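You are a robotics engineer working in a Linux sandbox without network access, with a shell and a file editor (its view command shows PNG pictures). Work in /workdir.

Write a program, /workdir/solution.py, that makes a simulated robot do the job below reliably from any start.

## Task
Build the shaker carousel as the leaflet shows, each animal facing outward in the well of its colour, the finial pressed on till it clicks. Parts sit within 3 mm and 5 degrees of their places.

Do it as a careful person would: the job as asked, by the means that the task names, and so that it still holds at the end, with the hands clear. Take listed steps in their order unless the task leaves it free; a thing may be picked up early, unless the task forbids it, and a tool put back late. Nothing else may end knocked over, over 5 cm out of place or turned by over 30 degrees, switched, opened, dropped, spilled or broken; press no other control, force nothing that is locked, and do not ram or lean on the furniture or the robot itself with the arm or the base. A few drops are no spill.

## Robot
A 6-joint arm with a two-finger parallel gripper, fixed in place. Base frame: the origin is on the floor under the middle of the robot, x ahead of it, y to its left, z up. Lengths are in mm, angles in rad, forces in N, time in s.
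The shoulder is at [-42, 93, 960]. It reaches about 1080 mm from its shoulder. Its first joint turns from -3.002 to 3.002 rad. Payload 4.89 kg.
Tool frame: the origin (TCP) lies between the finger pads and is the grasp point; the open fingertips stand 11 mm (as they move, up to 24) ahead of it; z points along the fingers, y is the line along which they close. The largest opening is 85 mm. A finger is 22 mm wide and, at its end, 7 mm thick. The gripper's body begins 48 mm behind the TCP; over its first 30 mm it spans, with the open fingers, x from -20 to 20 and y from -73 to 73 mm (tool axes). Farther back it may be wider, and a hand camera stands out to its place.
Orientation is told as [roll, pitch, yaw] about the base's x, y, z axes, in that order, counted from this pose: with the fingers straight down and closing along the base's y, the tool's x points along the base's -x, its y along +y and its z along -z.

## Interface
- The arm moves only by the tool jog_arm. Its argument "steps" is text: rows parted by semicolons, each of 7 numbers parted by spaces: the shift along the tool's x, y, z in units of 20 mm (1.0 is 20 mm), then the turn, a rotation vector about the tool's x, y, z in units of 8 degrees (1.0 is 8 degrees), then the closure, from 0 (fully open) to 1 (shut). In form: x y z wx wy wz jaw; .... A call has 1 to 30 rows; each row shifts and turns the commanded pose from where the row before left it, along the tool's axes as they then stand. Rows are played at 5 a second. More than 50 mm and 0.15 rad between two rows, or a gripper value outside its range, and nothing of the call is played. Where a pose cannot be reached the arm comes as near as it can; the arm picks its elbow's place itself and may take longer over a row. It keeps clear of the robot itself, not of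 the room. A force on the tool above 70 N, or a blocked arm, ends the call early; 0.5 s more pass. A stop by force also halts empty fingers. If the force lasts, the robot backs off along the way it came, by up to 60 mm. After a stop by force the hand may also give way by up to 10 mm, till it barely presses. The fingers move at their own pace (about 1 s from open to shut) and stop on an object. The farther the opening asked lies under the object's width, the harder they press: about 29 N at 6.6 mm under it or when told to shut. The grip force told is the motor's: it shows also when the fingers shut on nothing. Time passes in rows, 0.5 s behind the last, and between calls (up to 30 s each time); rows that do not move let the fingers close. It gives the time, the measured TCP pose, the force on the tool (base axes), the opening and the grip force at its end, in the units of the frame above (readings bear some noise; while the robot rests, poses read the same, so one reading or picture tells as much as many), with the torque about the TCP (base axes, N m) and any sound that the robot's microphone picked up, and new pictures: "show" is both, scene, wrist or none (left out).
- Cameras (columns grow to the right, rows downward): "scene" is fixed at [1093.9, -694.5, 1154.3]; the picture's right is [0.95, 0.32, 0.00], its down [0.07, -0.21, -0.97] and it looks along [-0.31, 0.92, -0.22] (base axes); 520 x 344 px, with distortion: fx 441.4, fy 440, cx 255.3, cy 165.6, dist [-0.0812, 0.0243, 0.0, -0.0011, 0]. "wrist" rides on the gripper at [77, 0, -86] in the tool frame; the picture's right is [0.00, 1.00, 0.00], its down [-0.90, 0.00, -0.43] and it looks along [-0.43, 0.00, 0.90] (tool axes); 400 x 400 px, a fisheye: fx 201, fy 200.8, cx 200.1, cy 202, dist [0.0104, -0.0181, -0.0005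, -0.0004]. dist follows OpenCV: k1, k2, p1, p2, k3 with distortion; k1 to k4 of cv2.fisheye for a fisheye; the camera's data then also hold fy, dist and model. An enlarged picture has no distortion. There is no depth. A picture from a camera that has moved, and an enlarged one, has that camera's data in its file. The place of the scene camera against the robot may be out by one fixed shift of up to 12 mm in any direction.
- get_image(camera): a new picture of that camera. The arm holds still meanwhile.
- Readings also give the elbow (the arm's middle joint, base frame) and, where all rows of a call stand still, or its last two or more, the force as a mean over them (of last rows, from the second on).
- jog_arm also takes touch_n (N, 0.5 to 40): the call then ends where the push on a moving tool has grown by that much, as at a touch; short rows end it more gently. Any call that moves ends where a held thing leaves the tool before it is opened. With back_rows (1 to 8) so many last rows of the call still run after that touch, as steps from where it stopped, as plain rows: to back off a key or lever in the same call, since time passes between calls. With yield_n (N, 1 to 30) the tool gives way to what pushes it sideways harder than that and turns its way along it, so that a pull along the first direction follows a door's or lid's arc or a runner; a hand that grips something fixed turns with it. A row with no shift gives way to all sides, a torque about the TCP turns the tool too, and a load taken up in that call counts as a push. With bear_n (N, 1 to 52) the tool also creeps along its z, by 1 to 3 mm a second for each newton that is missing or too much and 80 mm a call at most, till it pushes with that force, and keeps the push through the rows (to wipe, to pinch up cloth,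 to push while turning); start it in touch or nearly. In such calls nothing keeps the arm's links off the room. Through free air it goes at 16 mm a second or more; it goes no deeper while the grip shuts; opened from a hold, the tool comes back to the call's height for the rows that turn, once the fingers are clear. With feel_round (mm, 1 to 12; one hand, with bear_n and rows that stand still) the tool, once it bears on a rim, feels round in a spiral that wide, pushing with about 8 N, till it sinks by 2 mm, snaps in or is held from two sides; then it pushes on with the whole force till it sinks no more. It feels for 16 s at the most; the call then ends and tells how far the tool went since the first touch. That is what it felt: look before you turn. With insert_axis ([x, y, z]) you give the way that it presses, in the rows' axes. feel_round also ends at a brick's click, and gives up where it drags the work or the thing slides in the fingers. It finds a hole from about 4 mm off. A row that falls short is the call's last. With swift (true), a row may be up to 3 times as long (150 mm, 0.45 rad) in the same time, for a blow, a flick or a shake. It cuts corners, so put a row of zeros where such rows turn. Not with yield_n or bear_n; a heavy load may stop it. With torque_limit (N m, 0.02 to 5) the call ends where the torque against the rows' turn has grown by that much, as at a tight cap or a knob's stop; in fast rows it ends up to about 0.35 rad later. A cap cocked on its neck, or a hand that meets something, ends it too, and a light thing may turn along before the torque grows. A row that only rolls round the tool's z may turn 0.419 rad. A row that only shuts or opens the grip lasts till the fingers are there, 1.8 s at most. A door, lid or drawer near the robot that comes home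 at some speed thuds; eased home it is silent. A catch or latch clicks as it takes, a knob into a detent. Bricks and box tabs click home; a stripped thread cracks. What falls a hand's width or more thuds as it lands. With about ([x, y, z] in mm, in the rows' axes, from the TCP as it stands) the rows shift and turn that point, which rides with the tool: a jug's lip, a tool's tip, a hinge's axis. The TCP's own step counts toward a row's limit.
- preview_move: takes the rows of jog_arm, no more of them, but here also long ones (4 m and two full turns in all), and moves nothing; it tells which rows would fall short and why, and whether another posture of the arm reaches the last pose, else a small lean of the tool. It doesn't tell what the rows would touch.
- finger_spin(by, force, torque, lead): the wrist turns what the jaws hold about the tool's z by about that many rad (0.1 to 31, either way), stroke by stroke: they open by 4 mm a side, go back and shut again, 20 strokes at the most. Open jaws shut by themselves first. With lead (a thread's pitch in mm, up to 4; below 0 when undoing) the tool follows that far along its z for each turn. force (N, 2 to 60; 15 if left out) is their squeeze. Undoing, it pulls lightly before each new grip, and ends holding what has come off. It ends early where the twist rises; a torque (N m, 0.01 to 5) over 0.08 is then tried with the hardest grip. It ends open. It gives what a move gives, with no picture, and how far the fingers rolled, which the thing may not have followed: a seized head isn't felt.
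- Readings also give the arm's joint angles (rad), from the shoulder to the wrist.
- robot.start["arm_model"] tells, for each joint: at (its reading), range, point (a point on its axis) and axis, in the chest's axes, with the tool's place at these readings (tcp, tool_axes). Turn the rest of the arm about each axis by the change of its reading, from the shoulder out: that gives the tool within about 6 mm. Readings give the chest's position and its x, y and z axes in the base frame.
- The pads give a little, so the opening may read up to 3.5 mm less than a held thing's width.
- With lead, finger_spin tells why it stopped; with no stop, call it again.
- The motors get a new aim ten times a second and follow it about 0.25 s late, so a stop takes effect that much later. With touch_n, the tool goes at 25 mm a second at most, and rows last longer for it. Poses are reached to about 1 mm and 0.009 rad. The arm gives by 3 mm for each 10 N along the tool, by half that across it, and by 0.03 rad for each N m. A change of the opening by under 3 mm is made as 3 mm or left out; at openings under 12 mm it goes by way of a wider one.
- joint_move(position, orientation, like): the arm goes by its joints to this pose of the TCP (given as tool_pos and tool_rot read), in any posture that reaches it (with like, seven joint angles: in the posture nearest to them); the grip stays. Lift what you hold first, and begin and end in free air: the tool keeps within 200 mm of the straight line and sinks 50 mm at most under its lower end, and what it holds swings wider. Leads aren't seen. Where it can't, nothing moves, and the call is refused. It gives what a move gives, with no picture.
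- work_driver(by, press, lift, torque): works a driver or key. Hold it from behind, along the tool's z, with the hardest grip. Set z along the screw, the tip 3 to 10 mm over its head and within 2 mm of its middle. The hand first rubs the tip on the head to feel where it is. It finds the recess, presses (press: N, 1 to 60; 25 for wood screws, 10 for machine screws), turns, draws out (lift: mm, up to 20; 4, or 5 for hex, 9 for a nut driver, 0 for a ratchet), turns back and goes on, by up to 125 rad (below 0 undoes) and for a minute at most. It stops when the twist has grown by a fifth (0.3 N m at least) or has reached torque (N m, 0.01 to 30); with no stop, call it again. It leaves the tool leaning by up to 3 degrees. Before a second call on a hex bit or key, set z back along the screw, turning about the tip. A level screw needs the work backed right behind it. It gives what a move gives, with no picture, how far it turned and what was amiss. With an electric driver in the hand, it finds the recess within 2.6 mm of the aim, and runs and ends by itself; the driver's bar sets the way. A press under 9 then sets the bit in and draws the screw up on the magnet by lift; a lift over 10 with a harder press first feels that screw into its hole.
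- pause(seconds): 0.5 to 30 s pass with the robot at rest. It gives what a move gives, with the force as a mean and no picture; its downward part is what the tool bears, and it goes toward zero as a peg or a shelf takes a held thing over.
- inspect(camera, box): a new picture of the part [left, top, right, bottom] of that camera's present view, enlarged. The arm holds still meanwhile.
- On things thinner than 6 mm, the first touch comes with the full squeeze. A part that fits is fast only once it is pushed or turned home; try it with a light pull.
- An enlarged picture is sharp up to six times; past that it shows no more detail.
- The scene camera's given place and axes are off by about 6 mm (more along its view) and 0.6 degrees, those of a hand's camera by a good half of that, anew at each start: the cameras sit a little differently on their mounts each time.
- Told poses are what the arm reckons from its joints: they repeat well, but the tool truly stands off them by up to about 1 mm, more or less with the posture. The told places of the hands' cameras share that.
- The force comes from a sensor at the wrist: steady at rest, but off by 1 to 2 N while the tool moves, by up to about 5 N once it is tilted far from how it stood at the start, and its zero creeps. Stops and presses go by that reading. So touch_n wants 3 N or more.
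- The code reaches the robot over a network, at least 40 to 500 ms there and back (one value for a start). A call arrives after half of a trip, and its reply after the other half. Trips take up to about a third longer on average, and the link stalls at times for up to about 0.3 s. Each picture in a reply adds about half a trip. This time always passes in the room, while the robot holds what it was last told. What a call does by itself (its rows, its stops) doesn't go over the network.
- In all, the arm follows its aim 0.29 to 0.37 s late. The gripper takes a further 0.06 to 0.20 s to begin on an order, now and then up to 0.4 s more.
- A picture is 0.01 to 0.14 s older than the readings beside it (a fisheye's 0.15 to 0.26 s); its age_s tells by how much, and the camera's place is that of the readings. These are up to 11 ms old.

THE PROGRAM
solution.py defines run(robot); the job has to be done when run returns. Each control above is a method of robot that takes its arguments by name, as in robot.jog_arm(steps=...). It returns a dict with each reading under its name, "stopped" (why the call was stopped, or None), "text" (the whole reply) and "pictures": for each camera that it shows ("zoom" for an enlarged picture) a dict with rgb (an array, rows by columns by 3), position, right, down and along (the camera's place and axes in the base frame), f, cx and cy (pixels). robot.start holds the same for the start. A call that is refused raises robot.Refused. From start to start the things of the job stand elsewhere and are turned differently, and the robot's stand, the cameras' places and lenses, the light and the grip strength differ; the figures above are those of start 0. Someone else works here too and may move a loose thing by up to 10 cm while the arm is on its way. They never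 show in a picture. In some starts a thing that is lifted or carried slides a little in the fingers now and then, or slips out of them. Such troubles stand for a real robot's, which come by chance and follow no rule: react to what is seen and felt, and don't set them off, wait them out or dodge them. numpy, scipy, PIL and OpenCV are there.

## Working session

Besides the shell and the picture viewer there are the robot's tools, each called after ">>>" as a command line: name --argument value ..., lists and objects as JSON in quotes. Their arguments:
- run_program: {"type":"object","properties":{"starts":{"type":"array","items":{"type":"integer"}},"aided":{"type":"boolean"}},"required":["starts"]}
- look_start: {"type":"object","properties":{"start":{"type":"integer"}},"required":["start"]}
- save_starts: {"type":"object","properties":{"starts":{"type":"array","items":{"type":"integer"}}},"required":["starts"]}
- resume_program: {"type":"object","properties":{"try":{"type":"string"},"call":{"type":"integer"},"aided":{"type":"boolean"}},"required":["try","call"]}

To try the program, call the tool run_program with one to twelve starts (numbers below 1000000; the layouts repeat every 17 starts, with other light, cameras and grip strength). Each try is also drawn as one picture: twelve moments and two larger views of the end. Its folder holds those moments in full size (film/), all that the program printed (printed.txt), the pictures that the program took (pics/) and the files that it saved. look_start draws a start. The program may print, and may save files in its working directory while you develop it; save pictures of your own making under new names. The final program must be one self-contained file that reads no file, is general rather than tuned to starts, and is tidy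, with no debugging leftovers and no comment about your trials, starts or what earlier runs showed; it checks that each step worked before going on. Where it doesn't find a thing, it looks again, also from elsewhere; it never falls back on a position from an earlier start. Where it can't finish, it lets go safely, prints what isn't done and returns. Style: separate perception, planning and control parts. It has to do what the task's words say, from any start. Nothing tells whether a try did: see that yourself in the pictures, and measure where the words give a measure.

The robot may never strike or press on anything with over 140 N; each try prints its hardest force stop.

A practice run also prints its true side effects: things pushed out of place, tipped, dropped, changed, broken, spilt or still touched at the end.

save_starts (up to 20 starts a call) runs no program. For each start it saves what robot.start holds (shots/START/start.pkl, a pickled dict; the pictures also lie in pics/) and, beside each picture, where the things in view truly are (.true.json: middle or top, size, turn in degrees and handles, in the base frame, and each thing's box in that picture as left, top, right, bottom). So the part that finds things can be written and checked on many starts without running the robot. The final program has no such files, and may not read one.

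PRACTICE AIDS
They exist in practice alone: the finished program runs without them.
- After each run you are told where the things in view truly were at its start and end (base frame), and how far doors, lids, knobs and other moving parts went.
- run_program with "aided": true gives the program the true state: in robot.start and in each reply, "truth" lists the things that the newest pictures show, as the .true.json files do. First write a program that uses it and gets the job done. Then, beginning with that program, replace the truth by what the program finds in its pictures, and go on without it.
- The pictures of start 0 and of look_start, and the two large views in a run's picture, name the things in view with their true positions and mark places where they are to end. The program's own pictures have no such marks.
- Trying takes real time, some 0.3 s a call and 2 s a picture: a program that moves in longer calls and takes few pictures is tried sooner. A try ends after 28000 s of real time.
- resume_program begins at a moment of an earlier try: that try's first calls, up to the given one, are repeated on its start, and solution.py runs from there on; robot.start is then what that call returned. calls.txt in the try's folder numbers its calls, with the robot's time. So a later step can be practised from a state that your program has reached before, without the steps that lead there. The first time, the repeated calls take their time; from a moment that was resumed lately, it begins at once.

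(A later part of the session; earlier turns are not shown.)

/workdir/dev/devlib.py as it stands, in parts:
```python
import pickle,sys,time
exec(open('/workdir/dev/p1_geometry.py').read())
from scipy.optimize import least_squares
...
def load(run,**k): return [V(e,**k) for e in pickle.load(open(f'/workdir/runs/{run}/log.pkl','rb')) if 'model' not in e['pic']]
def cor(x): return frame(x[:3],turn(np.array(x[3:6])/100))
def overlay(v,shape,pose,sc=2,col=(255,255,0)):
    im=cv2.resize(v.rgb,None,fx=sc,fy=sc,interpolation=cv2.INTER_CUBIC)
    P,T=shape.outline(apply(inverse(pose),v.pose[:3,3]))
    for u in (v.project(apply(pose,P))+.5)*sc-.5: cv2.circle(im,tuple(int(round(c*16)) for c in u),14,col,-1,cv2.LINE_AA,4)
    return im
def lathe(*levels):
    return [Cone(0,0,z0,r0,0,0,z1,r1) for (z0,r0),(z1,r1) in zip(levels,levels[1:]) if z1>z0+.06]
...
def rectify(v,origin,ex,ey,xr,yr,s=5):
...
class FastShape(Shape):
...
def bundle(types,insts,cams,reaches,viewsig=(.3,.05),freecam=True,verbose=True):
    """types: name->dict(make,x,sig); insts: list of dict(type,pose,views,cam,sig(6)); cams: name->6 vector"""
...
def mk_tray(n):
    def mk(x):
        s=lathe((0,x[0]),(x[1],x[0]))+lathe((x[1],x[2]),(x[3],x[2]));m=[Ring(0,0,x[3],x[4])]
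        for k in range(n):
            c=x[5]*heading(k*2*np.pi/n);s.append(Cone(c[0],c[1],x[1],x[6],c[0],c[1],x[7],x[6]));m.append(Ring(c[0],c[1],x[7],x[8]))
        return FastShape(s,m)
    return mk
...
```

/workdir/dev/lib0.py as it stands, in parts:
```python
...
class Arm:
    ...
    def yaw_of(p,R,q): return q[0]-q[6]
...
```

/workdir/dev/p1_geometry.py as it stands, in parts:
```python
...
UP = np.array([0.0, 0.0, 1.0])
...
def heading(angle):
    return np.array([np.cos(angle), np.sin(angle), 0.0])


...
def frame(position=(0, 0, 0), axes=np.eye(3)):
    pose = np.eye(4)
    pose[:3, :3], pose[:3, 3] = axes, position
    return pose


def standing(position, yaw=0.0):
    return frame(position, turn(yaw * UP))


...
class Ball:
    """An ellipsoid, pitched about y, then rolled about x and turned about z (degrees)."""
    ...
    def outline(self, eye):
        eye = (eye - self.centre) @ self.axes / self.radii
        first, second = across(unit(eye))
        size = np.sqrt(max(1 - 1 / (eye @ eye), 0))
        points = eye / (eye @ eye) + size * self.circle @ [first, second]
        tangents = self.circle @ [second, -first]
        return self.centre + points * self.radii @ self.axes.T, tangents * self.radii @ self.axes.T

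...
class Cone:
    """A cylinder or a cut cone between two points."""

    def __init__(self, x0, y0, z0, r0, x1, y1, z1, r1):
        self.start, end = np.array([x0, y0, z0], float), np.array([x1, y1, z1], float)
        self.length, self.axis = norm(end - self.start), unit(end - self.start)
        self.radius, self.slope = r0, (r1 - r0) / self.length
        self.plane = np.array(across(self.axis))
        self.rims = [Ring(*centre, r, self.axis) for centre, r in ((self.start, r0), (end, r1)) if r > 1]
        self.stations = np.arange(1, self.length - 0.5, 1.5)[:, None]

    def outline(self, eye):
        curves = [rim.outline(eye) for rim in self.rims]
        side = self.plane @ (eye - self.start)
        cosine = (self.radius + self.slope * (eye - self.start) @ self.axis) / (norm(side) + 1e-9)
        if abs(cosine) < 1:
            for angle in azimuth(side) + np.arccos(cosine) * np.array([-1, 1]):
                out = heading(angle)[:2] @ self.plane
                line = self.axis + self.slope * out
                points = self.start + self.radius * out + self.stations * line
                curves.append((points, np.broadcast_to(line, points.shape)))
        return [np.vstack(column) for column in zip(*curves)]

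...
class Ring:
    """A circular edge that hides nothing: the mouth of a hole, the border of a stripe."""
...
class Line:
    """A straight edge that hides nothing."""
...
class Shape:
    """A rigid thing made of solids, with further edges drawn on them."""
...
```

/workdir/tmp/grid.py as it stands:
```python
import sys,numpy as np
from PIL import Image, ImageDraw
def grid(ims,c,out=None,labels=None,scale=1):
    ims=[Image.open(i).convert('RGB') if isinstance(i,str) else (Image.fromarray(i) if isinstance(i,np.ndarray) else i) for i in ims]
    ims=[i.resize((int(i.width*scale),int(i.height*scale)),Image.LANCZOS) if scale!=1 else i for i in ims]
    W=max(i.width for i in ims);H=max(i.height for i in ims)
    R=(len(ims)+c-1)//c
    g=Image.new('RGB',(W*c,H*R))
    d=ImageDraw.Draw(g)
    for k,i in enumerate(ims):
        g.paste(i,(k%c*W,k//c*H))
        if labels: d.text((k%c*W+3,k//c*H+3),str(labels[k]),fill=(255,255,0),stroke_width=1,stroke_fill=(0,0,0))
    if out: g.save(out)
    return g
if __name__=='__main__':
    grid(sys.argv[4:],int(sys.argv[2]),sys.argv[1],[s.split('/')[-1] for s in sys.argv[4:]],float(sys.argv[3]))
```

View /workdir/tmp/a.png

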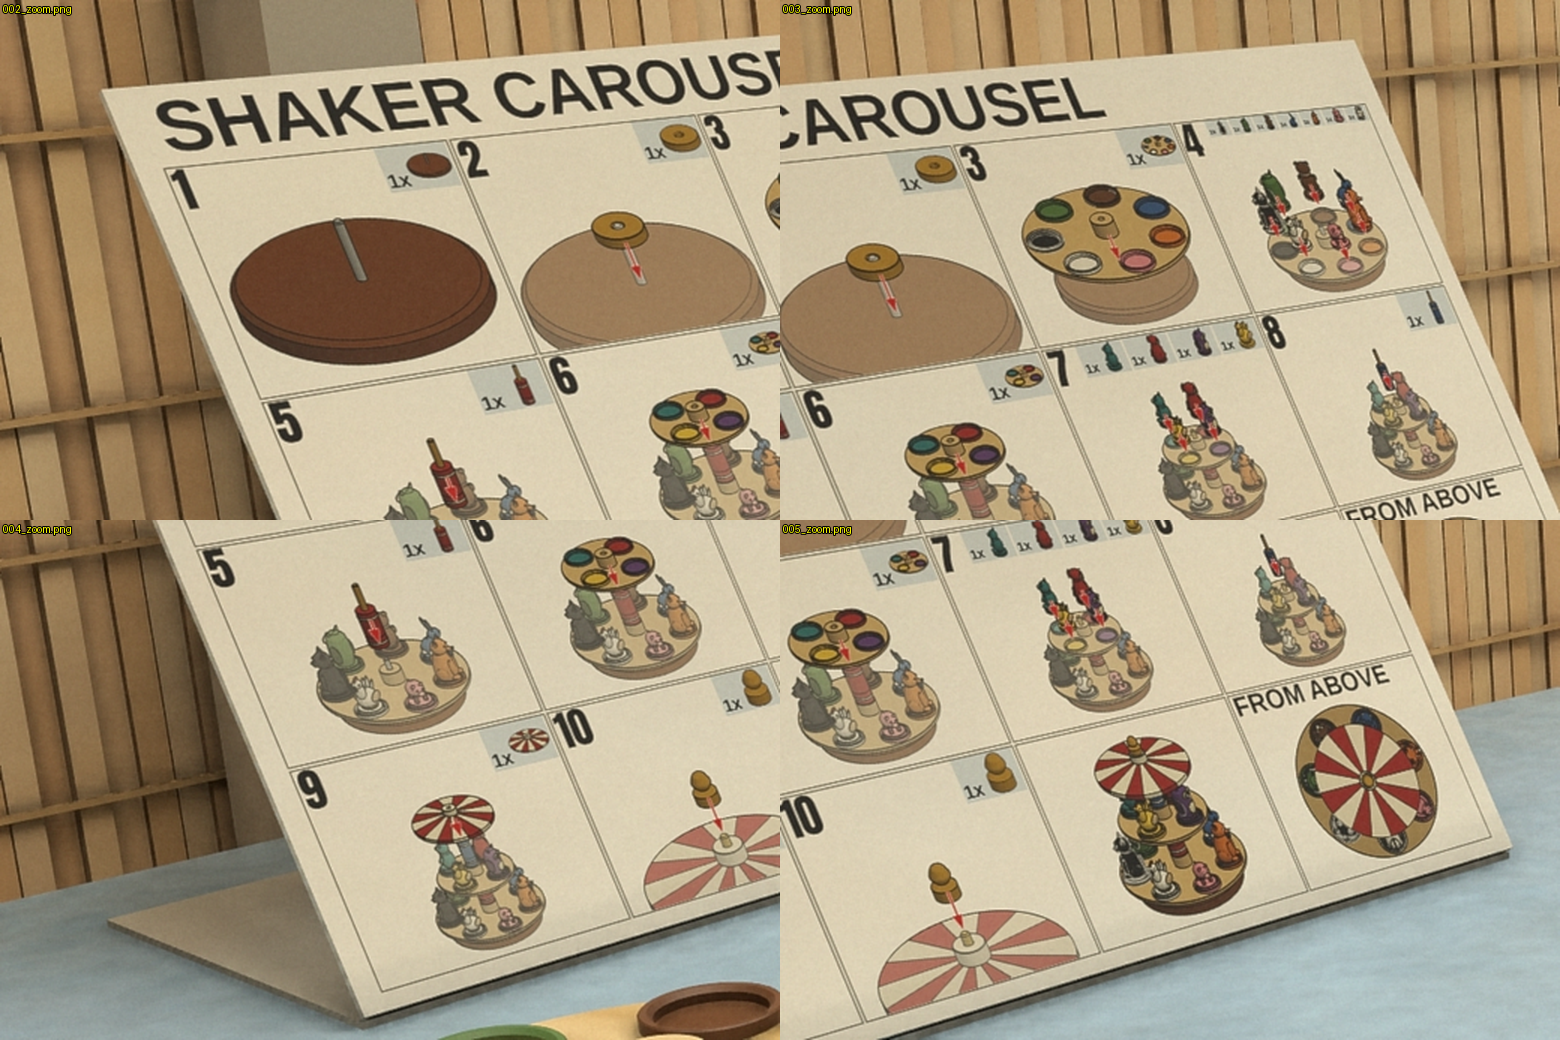

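```bash
cd /workdir; cat tmp/an.py; cat > tmp/t.py <<'E'
exec(open('/workdir/dev/devlib.py').read())
cams=pickle.load(open('/workdir/tmp/cams.pkl','rb'));print(cams)
for r in('004_start7','005_start7'):
    L=load(r,fromtool=True);print(r,[(i,v.tag) for i,v in enumerate(L)])
T=pickle.load(open('/workdir/runs/004_start7/log.pkl','rb'))
seen={}
for e in T:
    for t in e['truth'] or []: seen[t['name']]=t
for k,t in seen.items():print(t)
E
python3 tmp/t.py | cut -c1-700
```

```text
exec(open('/workdir/dev/devlib.py').read())
cams=pickle.load(open('/workdir/tmp/cams.pkl','rb'))
def animals(runs=(('006_start7',7),('006_start11',11))):
    out={}
    for run,c in runs:
        Vs=load(run,fromtool=True)
        for name in set(v.tag for v in Vs if 'shaker' in v.tag):
            vs=[v for v in Vs if v.tag==name]
            for v in vs:v.pose=v.told@cor(cams[c])
            T=[t for t in vs[0].e['truth'] if t['name']==name]
            t=min(T,key=lambda t:norm(vs[0].project(np.array([t['centre']]))[0]-200))
            out.setdefault(name.split()[0],[]).append(dict(type=name.split()[0],pose=standing([*t['centre'][:2],740],np.radians(t['yaw']-90)),views=vs,cam=c,sig=[.4,.4,.05,.001,.001,.5]))
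    return out
if __name__=='__main__':
    A=animals();ims=[];lab=[]
    for name in sys.argv[1:]:
        L=[(v,I['pose'],apply(inverse(I['pose']),v.pose[:3,3])) for I in A[name] for v in I['views']]
        for az in(-90,90,0,180):
            v,p,e=min([l for l in L if norm(l[2][:2])>80],key=lambda l:abs(wrap(azimuth(l[2])-np.radians(az))))
            d=p[:3,:3]@unit(-e*[1,1,0]);ims.append(rectify(v,p[:3,3],np.cross(d,UP),UP,(-28,28),(-14,84),6));lab.append(f'{name} az {np.degrees(azimuth(e)):.0f}')
        v,p,e=min(L,key=lambda l:norm(l[2][:2]))
        ims.append(rectify(v,p[:3,3]+UP*45,p[:3,0],p[:3,1],(-28,28),(-30,30),6));lab.append(f'top z45 {e}')
    grid(ims,5,'/workdir/tmp/b.png',lab)
{7: array([ 3.37, -0.52,  0.32, -0.81,  0.5 ,  0.62]), 11: array([ 5.73,  1.17, -4.36, -0.6 ,  0.19,  0.01])}
004_start7 [(0, 'carousel foot'), (1, 'carousel foot'), (2, 'brass bearing'), (3, 'brass bearing'), (4, 'large tray'), (5, 'large tray'), (6, 'hen shaker'), (7, 'hen shaker'), (8, 'pig shaker'), (9, 'pig shaker'), (10, 'fox shaker'), (11, 'fox shaker'), (12, 'rabbit shaker'), (13, 'rabbit shaker'), (14, 'bear shaker'), (15, 'bear shaker'), (16, 'owl shaker'), (17, 'owl shaker'), (18, 'cat shaker'), (19, 'cat shaker'), (20, 'thick column'), (21, 'thick column'), (22, 'small tray'), (23, 'small tray'), (24, 'hen shaker'), (25, 'hen shaker'), (26, 'owl shaker'), (27, 'owl shaker'), (28, 'dog shaker'), (29, 'dog shaker'), (30, 'bear shaker'), (31, 'bear shaker')]
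005_start7 [(0, 'leaflet'), (1, 'canopy'), (2, 'canopy'), (3, 'canopy'), (4, 'canopy'), (5, 'thin'), (6, 'thin'), (7, 'thin'), (8, 'thin'), (9, 'thin'), (10, 'thin'), (11, 'finial'), (12, 'thick'), (13, 'thick'), (14, 'thick'), (15, 'thick'), (16, 'thick'), (17, 'foot'), (18, 'foot'), (19, 'foot'), (20, 'foot'), (21, 'small'), (22, 'small'), (23, 'small'), (24, 'small'), (25, 'small'), (26, 'large'), (27, 'large'), (28, 'large'), (29, 'large'), (30, 'bearing')]
{'name': 'carousel foot', 'centre': [601.0, 101.0, 778.0], 'size': [190.0, 190.0, 76.0], 'yaw': 71.0, 'tilt': 0, 'foot_top_z': [740.0, 816.0]}
{'name': 'brass bearing', 'centre': [854.0, 204.0, 745.0], 'size': [42.0, 42.0, 10.0], 'yaw': -132.0, 'tilt': 0, 'foot_top_z': [740.0, 750.0]}
{'name': 'large tray', 'centre': [831.0, 377.0, 754.0], 'size': [226.0, 226.0, 28.0], 'yaw': 177.0, 'tilt': 0, 'foot_top_z': [740.0, 768.0]}
{'name': 'hen shaker', 'centre': [556.0, -272.0, 771.0], 'size': [37.0, 40.0, 62.0], 'yaw': 100.0, 'tilt': 0, 'foot_top_z': [740.0, 802.0]}
{'name': 'pig shaker', 'centre': [891.0, -123.0, 761.0], 'size': [37.0, 41.0, 42.0], 'yaw': -97.0, 'tilt': 0, 'foot_top_z': [740.0, 782.0]}
{'name': 'fox shaker', 'centre': [656.0, -317.0, 778.0], 'size': [37.0, 37.0, 77.0], 'yaw': 63.0, 'tilt': 0, 'foot_top_z': [740.0, 817.0]}
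{'name': 'rabbit shaker', 'centre': [496.0, -63.0, 776.0], 'size': [37.0, 39.0, 71.0], 'yaw': -26.0, 'tilt': 0, 'foot_top_z': [740.0, 811.0]}
{'name': 'bear shaker', 'centre': [855.0, -190.0, 775.0], 'size': [37.0, 37.0, 70.0], 'yaw': 130.0, 'tilt': 0, 'foot_top_z': [740.0, 810.0]}
{'name': 'owl shaker', 'centre': [763.0, -135.0, 774.0], 'size': [37.0, 37.0, 68.0], 'yaw': 104.0, 'tilt': 0, 'foot_top_z': [740.0, 808.0]}
{'name': 'cat shaker', 'centre': [544.0, -168.0, 778.0], 'size': [37.0, 37.0, 77.0], 'yaw': -130.0, 'tilt': 0, 'foot_top_z': [740.0, 817.0]}
{'name': 'thick column', 'centre': [568.0, 489.0, 796.0], 'size': [30.0, 30.0, 112.0], 'yaw': -133.0, 'tilt': 0, 'foot_top_z': [740.0, 852.0]}
{'name': 'small tray', 'centre': [853.0, 14.0, 754.0], 'size': [160.0, 160.0, 28.0], 'yaw': 104.0, 'tilt': 0, 'foot_top_z': [740.0, 768.0]}
{'name': 'dog shaker', 'centre': [479.0, -127.0, 778.0], 'size': [37.0, 37.0, 77.0], 'yaw': -2.0, 'tilt': 0, 'foot_top_z': [740.0, 817.0]}
```

```bash
cd /workdir; cat > tmp/t.py <<'E'
exec(open('/workdir/dev/devlib.py').read())
cams=pickle.load(open('/workdir/tmp/cams.pkl','rb'))
A=load('004_start7',fromtool=True);B=load('005_start7',fromtool=True)
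types={'large':dict(make=mk_tray(7),x=[113,6,15.9,28,4.5,88,24.4,10.5,19.5],sig=[.5,.4,.4,.4,.4,.5,.4,.6,.6]),
'small':dict(make=mk_tray(4),x=[80,6,15.9,28,5,53.5,24.4,10.5,19.5],sig=[.5,.4,.4,.4,.4,.5,.4,.6,.6])}
I=[dict(type='large',pose=standing([831,377,740],np.radians(87)),views=A[4:6]+B[26:30],cam=7,sig=[1,1,.3,.001,.001,1]),
dict(type='small',pose=standing([853,14,740],np.radians(14)),views=A[22:24]+B[21:26],cam=7,sig=[1,1,.3,.001,.001,1])]
bundle(types,I,dict(cams),[4,2,2,1.5,1.2,1,1,.8,.8,.7],viewsig=(.3,.04),freecam=False)
for k,t in types.items():print(k,t['x'])
ims=[]
for i in I:
    for v in i['views'][1:4]: ims.append(overlay(v,types[i['type']]['make'](types[i['type']]['x']),i['fit'],1.6))
grid(ims,3,'/workdir/tmp/a.png')
grid([rectify(i['views'][2],i['fit'][:3,3]+UP*10,i['fit'][:3,0],i['fit'][:3,1],(-120,120),(-120,120),3) for i in I]+[B[11].rgb],3,'/workdir/tmp/b.png')
E
python3 tmp/t.py | cut -c1-700
```

```text
4 {'large': 0.11, 'small': 0.31}
2 {'large': 0.18, 'small': 0.38}
2 {'large': 0.19, 'small': 0.4}
1.5 {'large': 0.21, 'small': 0.42}
1.2 {'large': 0.21, 'small': 0.43}
1 {'large': 0.22, 'small': 0.46}
1 {'large': 0.23, 'small': 0.48}
0.8 {'large': 0.23, 'small': 0.5}
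0.8 {'large': 0.24, 'small': 0.51}
0.7 {'large': 0.25, 'small': 0.52}
large [113.16   5.72  15.68  27.61   3.86  86.85  24.61   9.95  19.09]
small [79.82  6.41 15.98 27.84  4.87 53.22 24.56 11.36 19.34]
```

View /workdir/tmp/a.png

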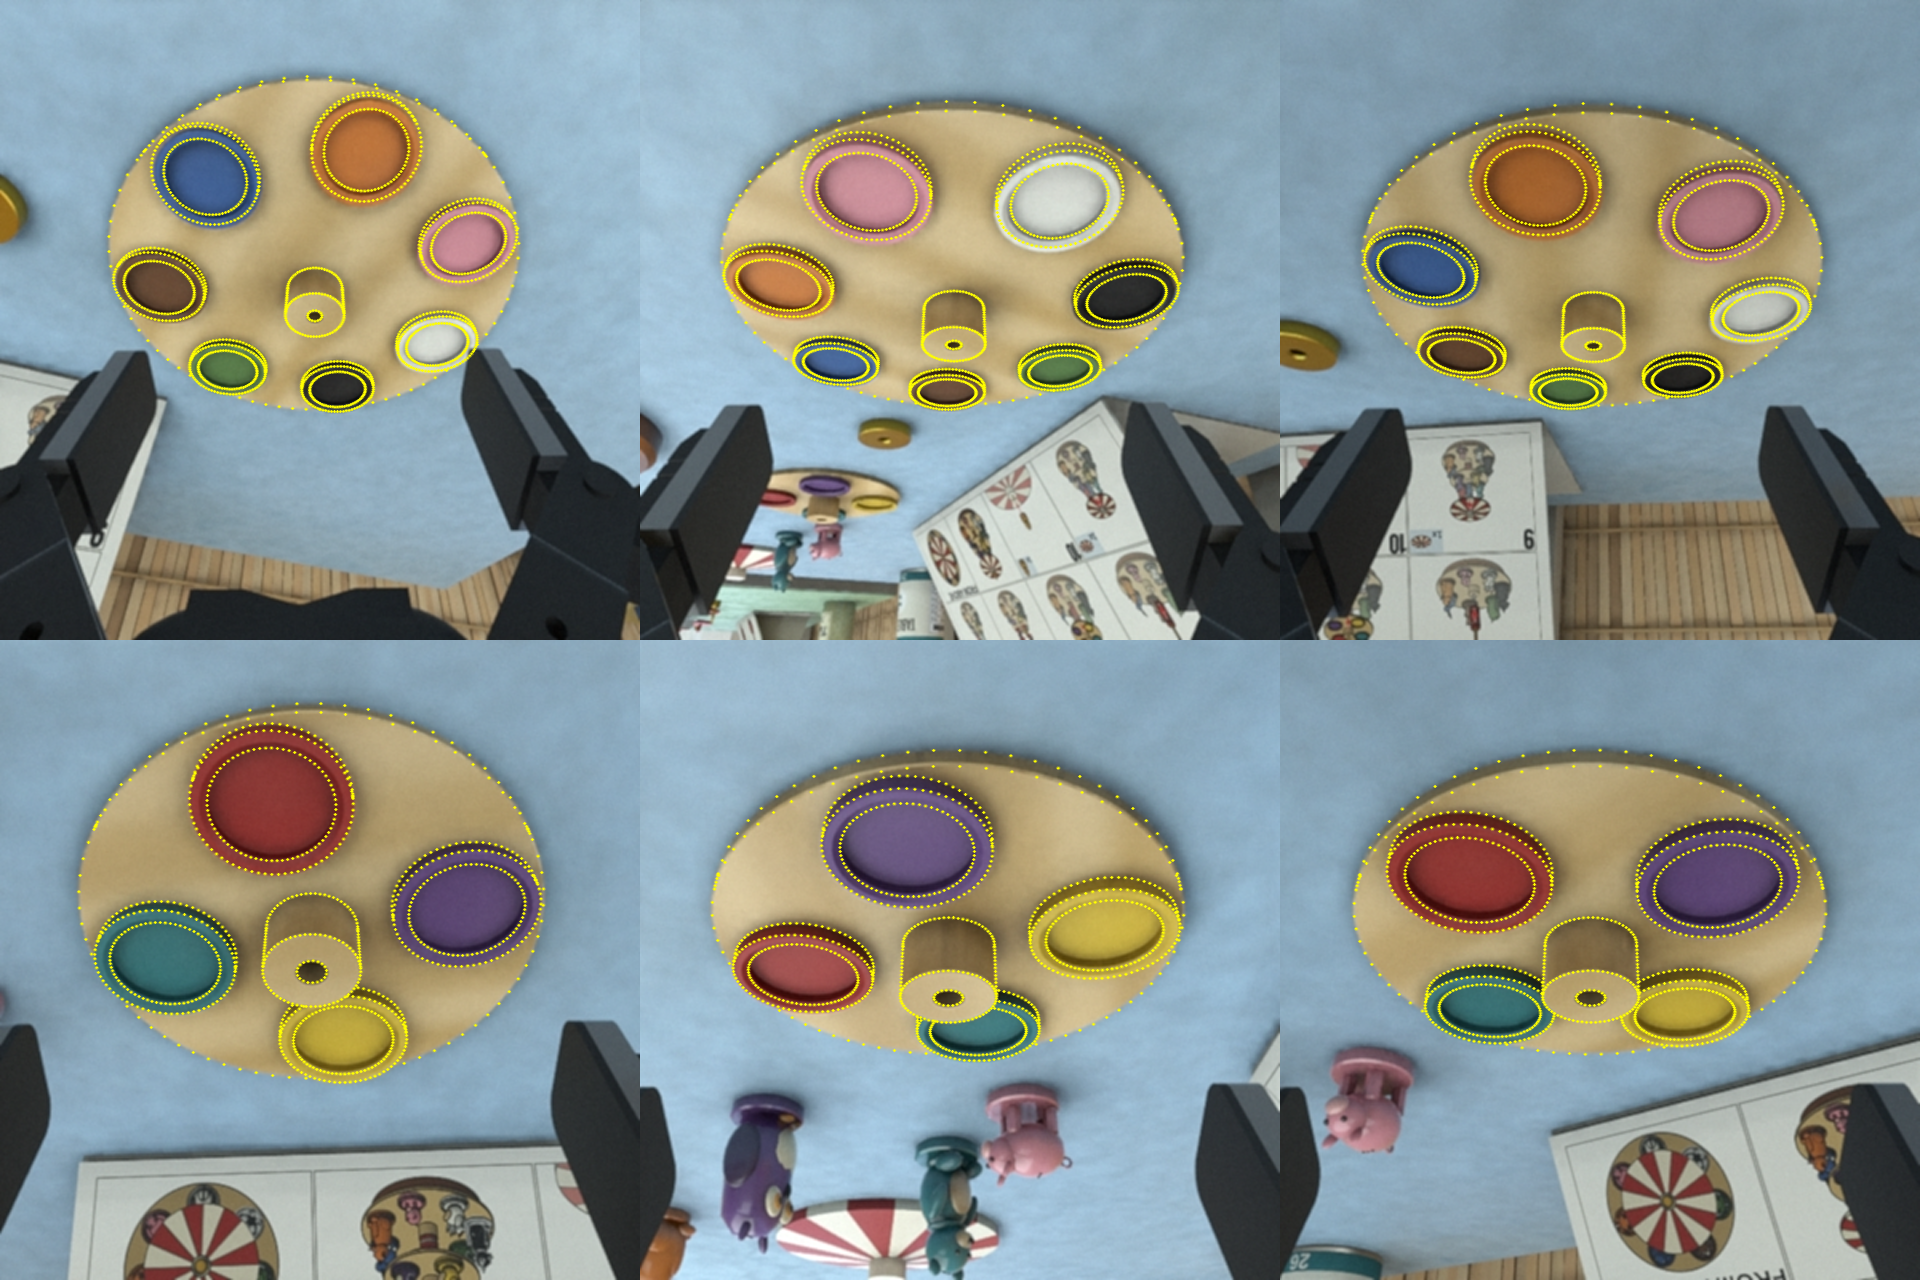

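```bash
cd /workdir; cat > tmp/t.py <<'E'
exec(open('/workdir/dev/devlib.py').read())
cams=pickle.load(open('/workdir/tmp/cams.pkl','rb'))
A=load('004_start7',fromtool=True);B=load('005_start7',fromtool=True)
def mk(x):
    s=lathe((0,x[0]),(x[1],x[0]))+lathe((x[1],x[2]),(x[3],x[2]));m=[Ring(0,0,x[3],x[4])]
    for k in range(7):
        c=x[5]*heading(k*2*np.pi/7+np.radians(x[9+k]));s.append(Cone(c[0],c[1],x[1],x[6],c[0],c[1],x[7],x[6]));m.append(Ring(c[0],c[1],x[7],x[8]))
    return FastShape(s,m)
types={'large':dict(make=mk,x=[113,6,15.9,28,4.5,87,24.5,11.4,19.5]+[0]*7,sig=[.5,.1,.4,.4,.4,.5,.4,.2,.3]+[1]*7)}
I=[dict(type='large',pose=standing([831,377,740],np.radians(87)),views=A[4:6]+B[26:30],cam=7,sig=[1,1,.3,.001,.001,1])]
for v in I[0]['views']: v.pose=v.told@cor(cams[7])
grid([rectify(v,np.array([831,377,751.4]),heading(np.radians(87)),heading(np.radians(177)),(-120,120),(-120,120),2.6) for v in I[0]['views']],3,'/workdir/tmp/b.png')
E
python3 tmp/t.py | cut -c1-700
```

```text
(no output)
```

View /workdir/tmp/b.png

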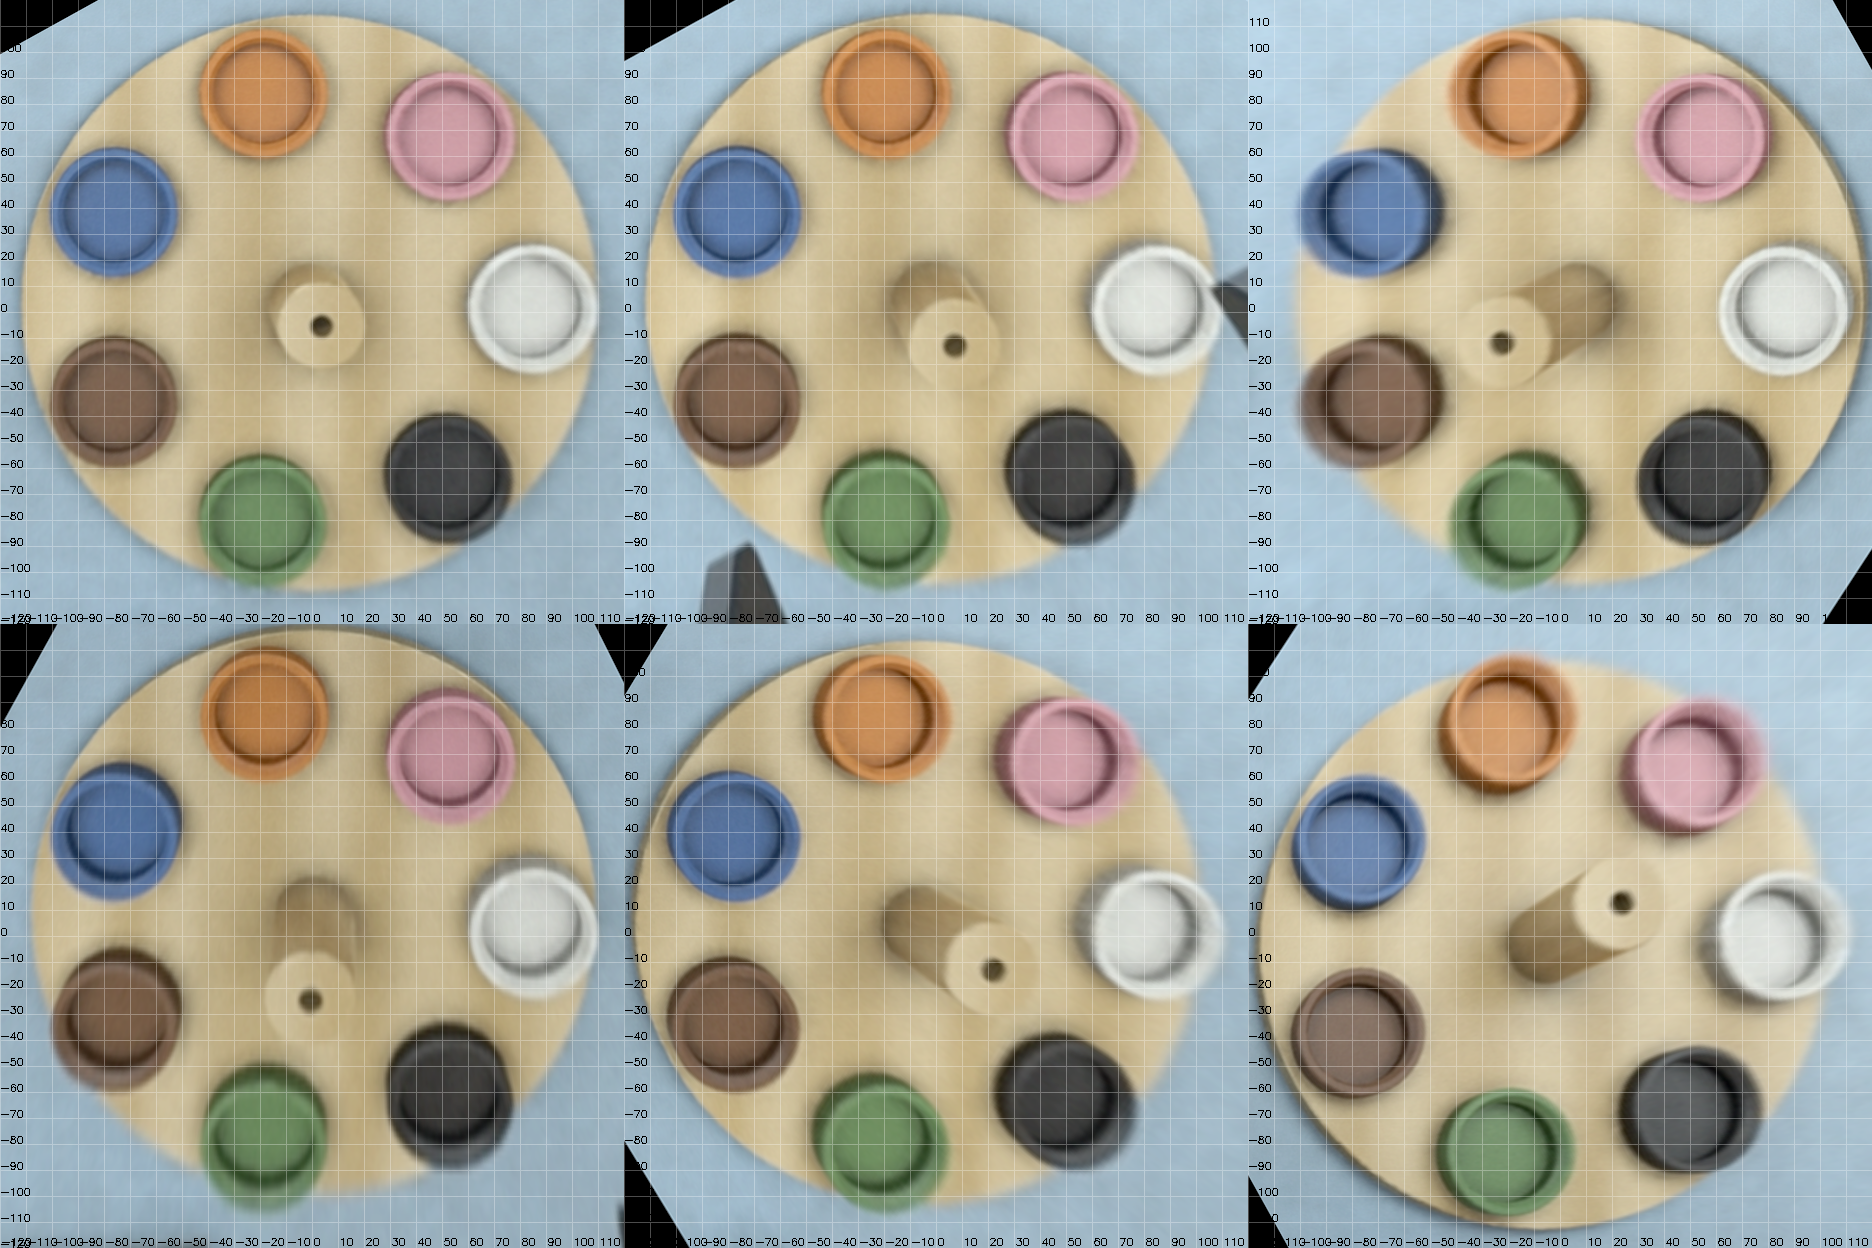

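```bash
cd /workdir; cat > tmp/t.py <<'E'
exec(open('/workdir/dev/devlib.py').read())
cams=pickle.load(open('/workdir/tmp/cams.pkl','rb'))
A=load('004_start7',fromtool=True);B=load('005_start7',fromtool=True)
types={'large':dict(make=mk_tray(7),x=[110,6,15.9,28,4.5,84,24.5,11.5,19.5],sig=[1,.4,.4,.4,.4,1,.4,.6,.6]),
'small':dict(make=mk_tray(4),x=[80,6,15.9,28,5,53.5,24.4,11.5,19.5],sig=[.5,.4,.4,.4,.4,.5,.4,.6,.6])}
I=[dict(type='large',pose=standing([829,374,740],np.radians(87)),views=A[4:6]+B[26:30],cam=7,sig=[1,1,.3,.001,.001,1]),
dict(type='small',pose=standing([853,14,740],np.radians(14)),views=A[22:24]+B[21:26],cam=7,sig=[1,1,.3,.001,.001,1])]
bundle(types,I,dict(cams),[4,2,2,1.5,1.2,1,1,.8,.8,.7,.7,.7],viewsig=(.3,.04),freecam=False)
for k,t in types.items():print(k,t['x'])
for i in I:print(i['fit'][:3,3],np.degrees(yaw_of(i['fit'])))
ims=[]
for i in I:
    for v in i['views'][2:5]: ims.append(overlay(v,types[i['type']]['make'](types[i['type']]['x']),i['fit'],1.6))
grid(ims[:3]+[cv2.resize(B[11].rgb,None,fx=1.6,fy=1.6)],2,'/workdir/tmp/a.png')
E
python3 tmp/t.py | cut -c1-700
```

```text
4 {'large': 0.07, 'small': 0.29}
2 {'large': 0.18, 'small': 0.43}
2 {'large': 0.2, 'small': 0.46}
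1.5 {'large': 0.24, 'small': 0.47}
1.2 {'large': 0.28, 'small': 0.5}
1 {'large': 0.3, 'small': 0.51}
1 {'large': 0.32, 'small': 0.52}
0.8 {'large': 0.33, 'small': 0.52}
0.8 {'large': 0.35, 'small': 0.53}
0.7 {'large': 0.35, 'small': 0.53}
0.7 {'large': 0.36, 'small': 0.53}
0.7 {'large': 0.37, 'small': 0.53}
large [112.88   6.5   15.91  27.66   3.77  85.09  24.58  10.86  19.51]
small [79.8   6.57 15.99 27.87  4.84 53.15 24.62 11.44 19.48]
[830.26 377.15 739.82] 86.95451581577481
[852.92  14.36 739.78] 13.444579301810174
```

View /workdir/tmp/a.png

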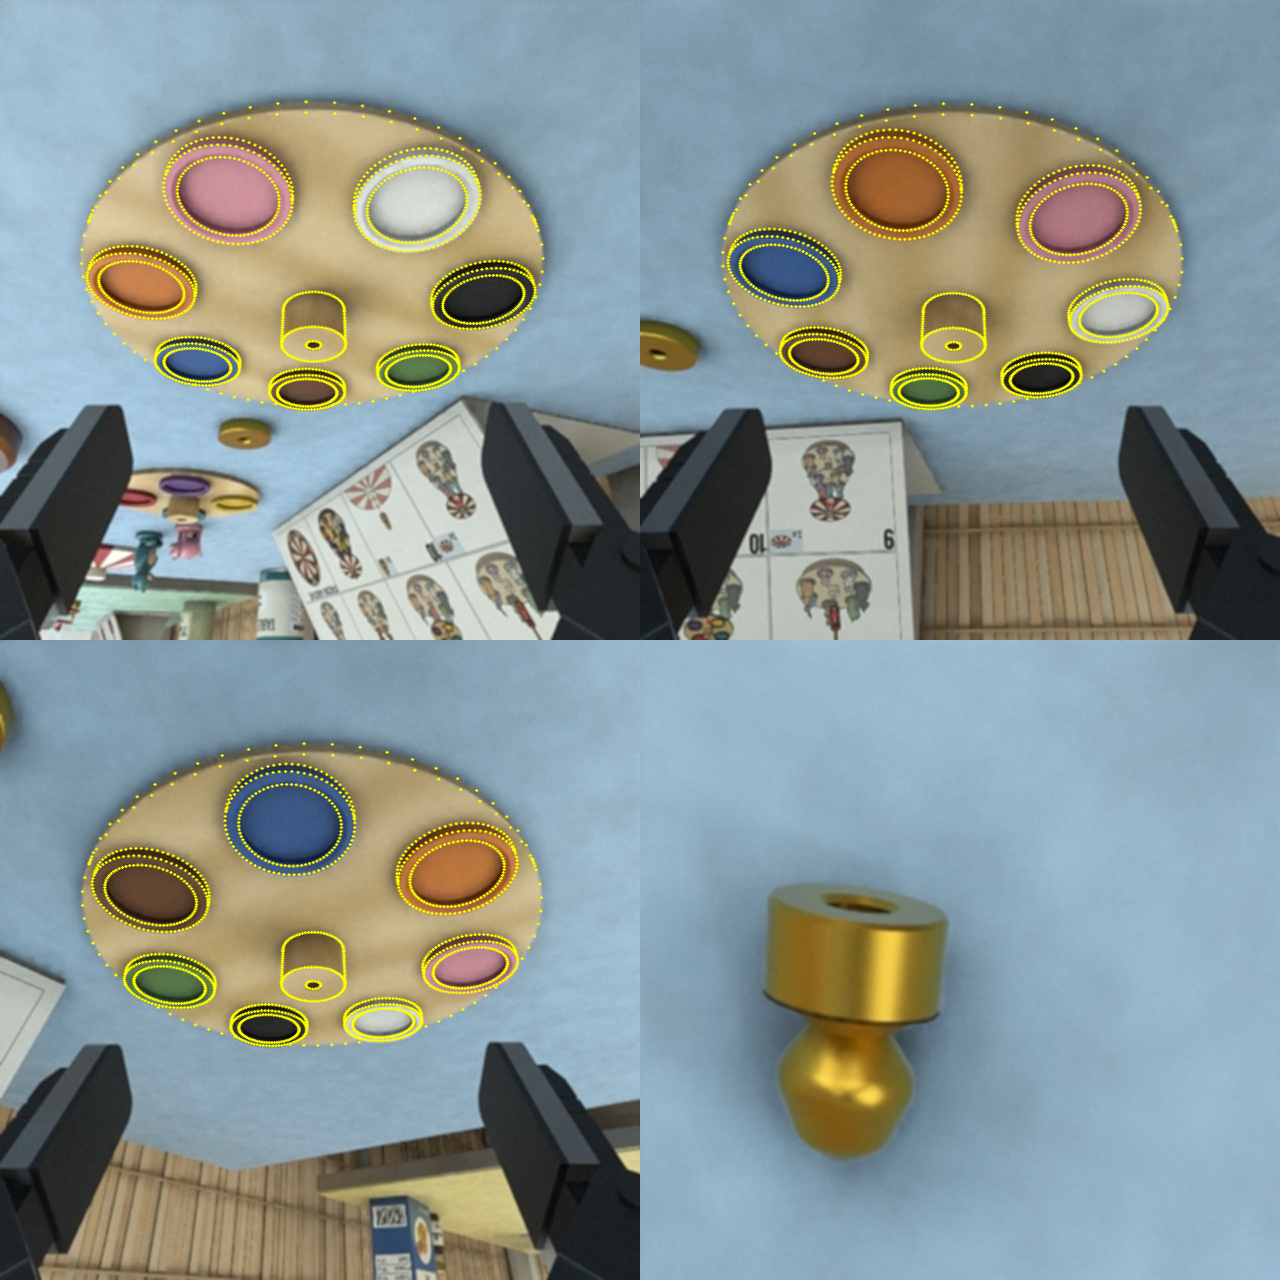

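```bash
cd /workdir; python3 - <<'E'
s=open('dev/p1_geometry.py').read()
s=s.replace('''    """A cylinder or a cut cone between two points."""

    def __init__(self, x0, y0, z0, r0, x1, y1, z1, r1):''','''    """A cylinder or a cut cone between two points. Ends that blend into other solids show no rim."""

    def __init__(self, x0, y0, z0, r0, x1, y1, z1, r1, rims=True):''')
s=s.replace("((self.start, r0), (end, r1)) if r > 1]","((self.start, r0), (end, r1)) if rims]")
s=s.replace("        curves = [rim.outline(eye) for rim in self.rims]\n","        curves = [(np.zeros((0, 3)),) * 2] + [rim.outline(eye) for rim in self.rims]\n")
open('dev/p1_geometry.py','w').write(s)
E
cat > dev/p2_kit.py <<'E'


# ======================================================================================================
# The kit
# ======================================================================================================

def lathe(*levels, rims=True):
    """A turned body from its radius at several heights."""
    return [Cone(0, 0, z0, r0, 0, 0, z1, r1, rims) for (z0, r0), (z1, r1) in zip(levels, levels[1:])]


def pair(x, y, z, rx, ry, rz, pitch=0.0, roll=0.0):
    """An ellipsoid and its mirror image."""
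    return [Ball(x, side * y, z, rx, ry, rz, pitch, side * roll) for side in (1, -1)]


def limbs(x0, y0, z0, r0, x1, y1, z1, r1):
    """A cone and its mirror image."""
    return [Cone(x0, side * y0, z0, r0, x1, side * y1, z1, r1, False) for side in (1, -1)]


def shaker(*solids):
    return Shape(lathe((0, 18.4), (6.8, 18.4)) + list(solids))


def sitting(*solids):
    """The body that cat, dog and fox share."""
    return shaker(
        Ball(0, 0, 21.8, 17.6, 16.8, 16.6), *lathe((25.5, 17.2), (53.3, 9.5), rims=False),
        Ball(3.1, 0, 63.2, 12.2, 13.4, 12.5), *pair(14.7, 5.9, 67.5, 1.2, 1.4, 1.4),
        *pair(13.6, 7, 26.6, 3.7, 4.3, 15.4), *pair(15.2, 8.9, 11.8, 6.7, 4.8, 4.3),
        *pair(-1.2, 13.4, 18.1, 9.6, 5.1, 11.4, 0, -4), *solids)


def column(radius, height, pin, top):
    stripes = [Ring(0, 0, z, radius) for z in (6.9, 11.4, height - 12.6, height - 8.1)]
    return Shape(lathe((0, radius), (height - 0.5, radius)) + lathe((height - 0.5, pin), (top - 0.7, pin)),
                 stripes + [Ring(0, 0, 0, 4.7)])


def well(count, radius, index):
    """The frame of a well on its tray: x points outward."""
    angle = 2 * np.pi * index / count
    return standing(radius * heading(angle) + UP * WELL_FLOOR, angle)


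def tray(radius, hole, wells):
    places = [pose[:2, 3] for pose in wells]
    walls = [Cone(x, y, WELL_FLOOR, 24.6, x, y, WELL_RIM, 24.6) for x, y in places]
    return Shape(lathe((0, radius), (WELL_FLOOR, radius)) + lathe((WELL_FLOOR, 16), (27.9, 16)) + walls,
                 [Ring(0, 0, 27.9, hole)] + [Ring(x, y, WELL_RIM, 19.5) for x, y in places])


def canopy():
    stripes = [Line(*(82 * way + 8.1 * UP), *(32 * way + 17.9 * UP))
               for way in map(heading, np.arange(16) * np.pi / 8)]
    return Shape(lathe((0, 84.2), (7.7, 84.2), (21.4, 14.2), (34.7, 14.2)), stripes + [Ring(0, 0, 34.7, 3.8)])


@dataclass(eq=False)
class Part:
    name: str
    shape: Shape
    colour: tuple                       # red, green and blue, as shares of the table's
    grip: tuple = None                  # lowest and highest level for the pads, and the width there
    carrier: "Part" = None              # the part that it rests on
    seat: np.ndarray = None             # its pose on that part
    lead_in: float = 0.0                # how far above its seat it meets the pin or the well's rim
    folds: int = 0                      # its edges look the same so many times in a turn; 0: always
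    wells: list = field(default_factory=list)
    is_animal: bool = False

    @property
    def is_disc(self):
        return self.shape.radius > 50


WELL_FLOOR, WELL_RIM = 6.5, 11.5
LARGE_WELLS = [well(7, 85.0, index) for index in range(7)]
SMALL_WELLS = [well(4, 53.1, index) for index in range(4)]

POINTED_EARS = limbs(1.6, 8.1, 70.7, 5, 1.6, 10.7, 81.1, 0.4)
THIN_TAIL = Cone(-17.7, 9.4, 21.5, 2.3, -15.2, 6.5, 39.7, 2.3, False)
CAT = sitting(Ball(13.6, 0, 60, 4.4, 7.1, 5.3), Ball(18, 0, 61.9, 1.9, 1.8, 2), *POINTED_EARS, THIN_TAIL)
DOG = sitting(Ball(14.6, 0, 60.1, 8.9, 6.6, 5.5), Ball(24.1, 0, 61.8, 1.9, 1.8, 2),
              *pair(1.5, 14.4, 62.5, 6.4, 2.9, 10.2), THIN_TAIL)
FOX = sitting(Ball(15.5, 0, 60.6, 8.7, 3.9, 4, -3), Ball(24.1, 0, 61.8, 1.9, 1.8, 2), *POINTED_EARS,
              Ball(-15.1, 7.9, 29.4, 4.3, 5.7, 19.5), Ball(-14.6, 8, 45.7, 3.5, 4, 6.2))
HEN = shaker(
    Ball(-1.5, 0, 22.5, 17.4, 15.2, 14.4), *pair(-1.7, 13.8, 25.3, 12.9, 3.1, 7.9, 3, -4),
    Ball(9.6, 0, 41.9, 7.2, 7.4, 14.5), Ball(10.2, 0, 55.1, 7.7, 7, 7.3), Ball(18.7, 0, 55.1, 2.9, 1.5, 1.2),
    Ball(17.7, 0, 48.8, 1.4, 1.3, 3.5), Ball(6.4, 0, 62.7, 2.4, 1.3, 3.6), Ball(10.5, 0, 64.3, 2.4, 1.3, 3.6),
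    Ball(14.7, 0, 62.7, 2.4, 1.3, 3.6), *pair(14.5, 5.7, 57, 1.3, 1.2, 1.4),
    Ball(-16.2, 0, 38.4, 3.4, 2.2, 11.1, -10), *pair(-15.6, 5.1, 36.6, 3.7, 2.1, 11.3, -13, -13))
PIG = shaker(
    Ball(-3.2, 0, 27.2, 16.1, 13.3, 12.9), Ball(10.7, 0, 30.7, 8.4, 8.9, 9), Ball(18.9, 0, 29.2, 2.2, 4.7, 3.5),
    *pair(16.3, 3.9, 35.6, 1.3, 1.4, 1.3), *pair(10.5, 6.7, 40.2, 1.8, 2.9, 4, 0, -19),
    *limbs(8, 6.8, 6, 3.1, 8, 6.8, 21, 3.1), *limbs(-11.5, 6.6, 6, 3.1, -11.5, 6.6, 21, 3.1),
    Ball(-20.3, 0, 31.3, 2.4, 0.8, 2.7))
RABBIT = shaker(
    Ball(-2.7, 0, 20.7, 14.9, 13.2, 14.3), Ball(4.4, 0, 25.2, 7.9, 10, 11.1), Ball(9.4, 0, 39.2, 10, 8.6, 8),
    Ball(18.6, 0, 40.5, 1.2, 1.2, 1.2), *pair(4, 4.4, 57.9, 2.1, 3, 14, -14, -7),
    *pair(-4, 11.3, 17, 10.6, 4.6, 9), *pair(10.6, 6.5, 10.8, 6.3, 3.6, 3.4), Ball(-17.5, 0, 17.5, 4.2, 4.3, 4.3))
BEAR = shaker(
    Ball(-1.6, 0, 27.9, 13.1, 14.6, 19.8), Cone(-1.3, 0, 6, 10.8, -1.1, 0, 13.5, 11, False),
    *lathe((42.8, 10.5), (46, 10.7), rims=False), Ball(0.7, 0, 56.8, 11.4, 12.8, 12.1),
    Ball(11.6, 0, 53.7, 5.1, 5.4, 4.4), Ball(16.2, 0, 55.3, 2, 1.9, 1.9), *pair(11.4, 4.8, 61, 1.4, 1.3, 1.3),
    *pair(0, 9.6, 67.4, 2.2, 4.1, 4.3), *pair(5, 13.6, 34.4, 3.9, 3.7, 10.4, -28),
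    *pair(8.7, 9.6, 13, 8.5, 5.2, 5.2), Ball(9.8, 0, 28, 3.4, 8.8, 11.9))
OWL = shaker(
    *lathe((6.8, 12.4), (19.2, 16), (49, 15.3), rims=False), Ball(0, 0, 49.5, 15.2, 15.1, 17),
    *pair(2.4, 9.8, 64.6, 2.2, 2.2, 5.9, 0, -25), *pair(13.3, 6.5, 51.3, 2.4, 6.7, 6.8),
    *pair(15.2, 6.4, 51.2, 1.6, 3.6, 3.6), Ball(16.3, 0, 44.8, 1.8, 1.5, 3.7),
    *pair(-2.6, 15.1, 30.8, 9.3, 3, 15.7), *pair(13.1, 4.8, 9, 3.7, 3.2, 2.5))

BRASS, WOOD = (1.00, 0.72, 0.25), (1.25, 0.95, 0.62)
PAINTS = {
    "white": (1.20, 1.02, 0.88), "pink": (1.20, 0.70, 0.68), "orange": (1.10, 0.58, 0.30),
    "blue": (0.36, 0.48, 0.65), "brown": (0.62, 0.40, 0.28), "green": (0.48, 0.58, 0.32),
    "black": (0.28, 0.26, 0.25), "yellow": (1.10, 0.82, 0.32), "purple": (0.60, 0.42, 0.58),
    "red": (0.92, 0.30, 0.25), "teal": (0.34, 0.56, 0.52)}


def level(height):
    return frame(UP * height)


def animal(name, shape, grip, carrier, index):
    return Part(name, shape, PAINTS[name.split()[0]], grip, carrier, carrier.wells[index],
                lead_in=WELL_RIM - WELL_FLOOR, folds=1, is_animal=True)


FOOT = Part("foot", Shape(lathe((0, 95), (14.7, 95), (20, 90.1)) + lathe((20, 3.9), (75.5, 3.9))),
            (0.90, 0.50, 0.30))
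BEARING = Part("bearing", Shape(lathe((0, 21), (9.6, 21)), [Ring(0, 0, 9.6, 4.5)]), BRASS,
               (2.5, 10, 42), FOOT, level(20), 56)
LARGE_TRAY = Part("large tray", tray(113, 4.2, LARGE_WELLS), WOOD,
                  (13, 28, 32), BEARING, level(10), 46, 7, LARGE_WELLS)
THICK_COLUMN = Part("thick column", column(14.9, 66, 4.8, 112), (0.92, 0.38, 0.32),
                    (42, 66, 30), LARGE_TRAY, level(28), 18)
SMALL_TRAY = Part("small tray", tray(79.8, 4.9, SMALL_WELLS), WOOD,
                  (13, 28, 32), THICK_COLUMN, level(66), 46, 4, SMALL_WELLS)
THIN_COLUMN = Part("thin column", column(12.4, 64, 3.8, 109), (0.42, 0.52, 0.68),
                   (42, 64, 25), SMALL_TRAY, level(28), 18)
CANOPY = Part("canopy", canopy(), (1.10, 0.70, 0.60), (23, 35, 28.4), THIN_COLUMN, level(64), 45, 16)
FINIAL = Part("finial", Shape(lathe((0, 11), (12, 11)) + lathe((12, 6), (15, 5), (21.5, 8.4), (30, 6), rims=False)
                              + [Ball(0, 0, 29, 6.1, 6.1, 5)], [Ring(0, 0, 0, 4.3)]),
              BRASS, (2, 12, 22), CANOPY, level(35), 10)

# The wells run anticlockwise; in this order the shakers keep their tray nearly balanced.
LOWER_SHAKERS = [
    animal("white hen", HEN, (12, 34, 33.5), LARGE_TRAY, 0),
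    animal("blue rabbit", RABBIT, (10, 30, 31.5), LARGE_TRAY, 3),
    animal("green owl", OWL, (16, 45, 36), LARGE_TRAY, 5),
    animal("pink pig", PIG, (16, 38, 26.6), LARGE_TRAY, 1),
    animal("brown bear", BEAR, (18, 44, 34.5), LARGE_TRAY, 4),
    animal("black cat", CAT, (10, 32, 37), LARGE_TRAY, 6),
    animal("orange fox", FOX, (10, 32, 37), LARGE_TRAY, 2)]
UPPER_SHAKERS = [
    animal("yellow hen", HEN, (12, 34, 33.5), SMALL_TRAY, 0),
    animal("red dog", DOG, (10, 32, 37), SMALL_TRAY, 2),
    animal("purple owl", OWL, (16, 45, 36), SMALL_TRAY, 1),
    animal("teal bear", BEAR, (18, 44, 34.5), SMALL_TRAY, 3)]
STEPS = [BEARING, LARGE_TRAY, *LOWER_SHAKERS, THICK_COLUMN, SMALL_TRAY, *UPPER_SHAKERS, THIN_COLUMN, CANOPY, FINIAL]
PARTS = [FOOT] + STEPS
E
cat > tmp/t.py <<'E'
import pickle,sys
exec(open('/workdir/dev/p1_geometry.py').read());exec(open('/workdir/dev/p2_kit.py').read())
sys.path.insert(0,'/workdir/tmp')
from grid import grid
ims=[]
for s in(0,3,10,11,13,23):
    L=[e for e in pickle.load(open(f'runs/007_start{s}/log.pkl','rb')) if e['tag']=='survey']
    rgb=L[2]['pic']['rgb'];ims.append(rgb)
grid(ims,3,'tmp/a.png',scale=1.6)
E
python3 tmp/t.py
```

```text
(no output)
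```

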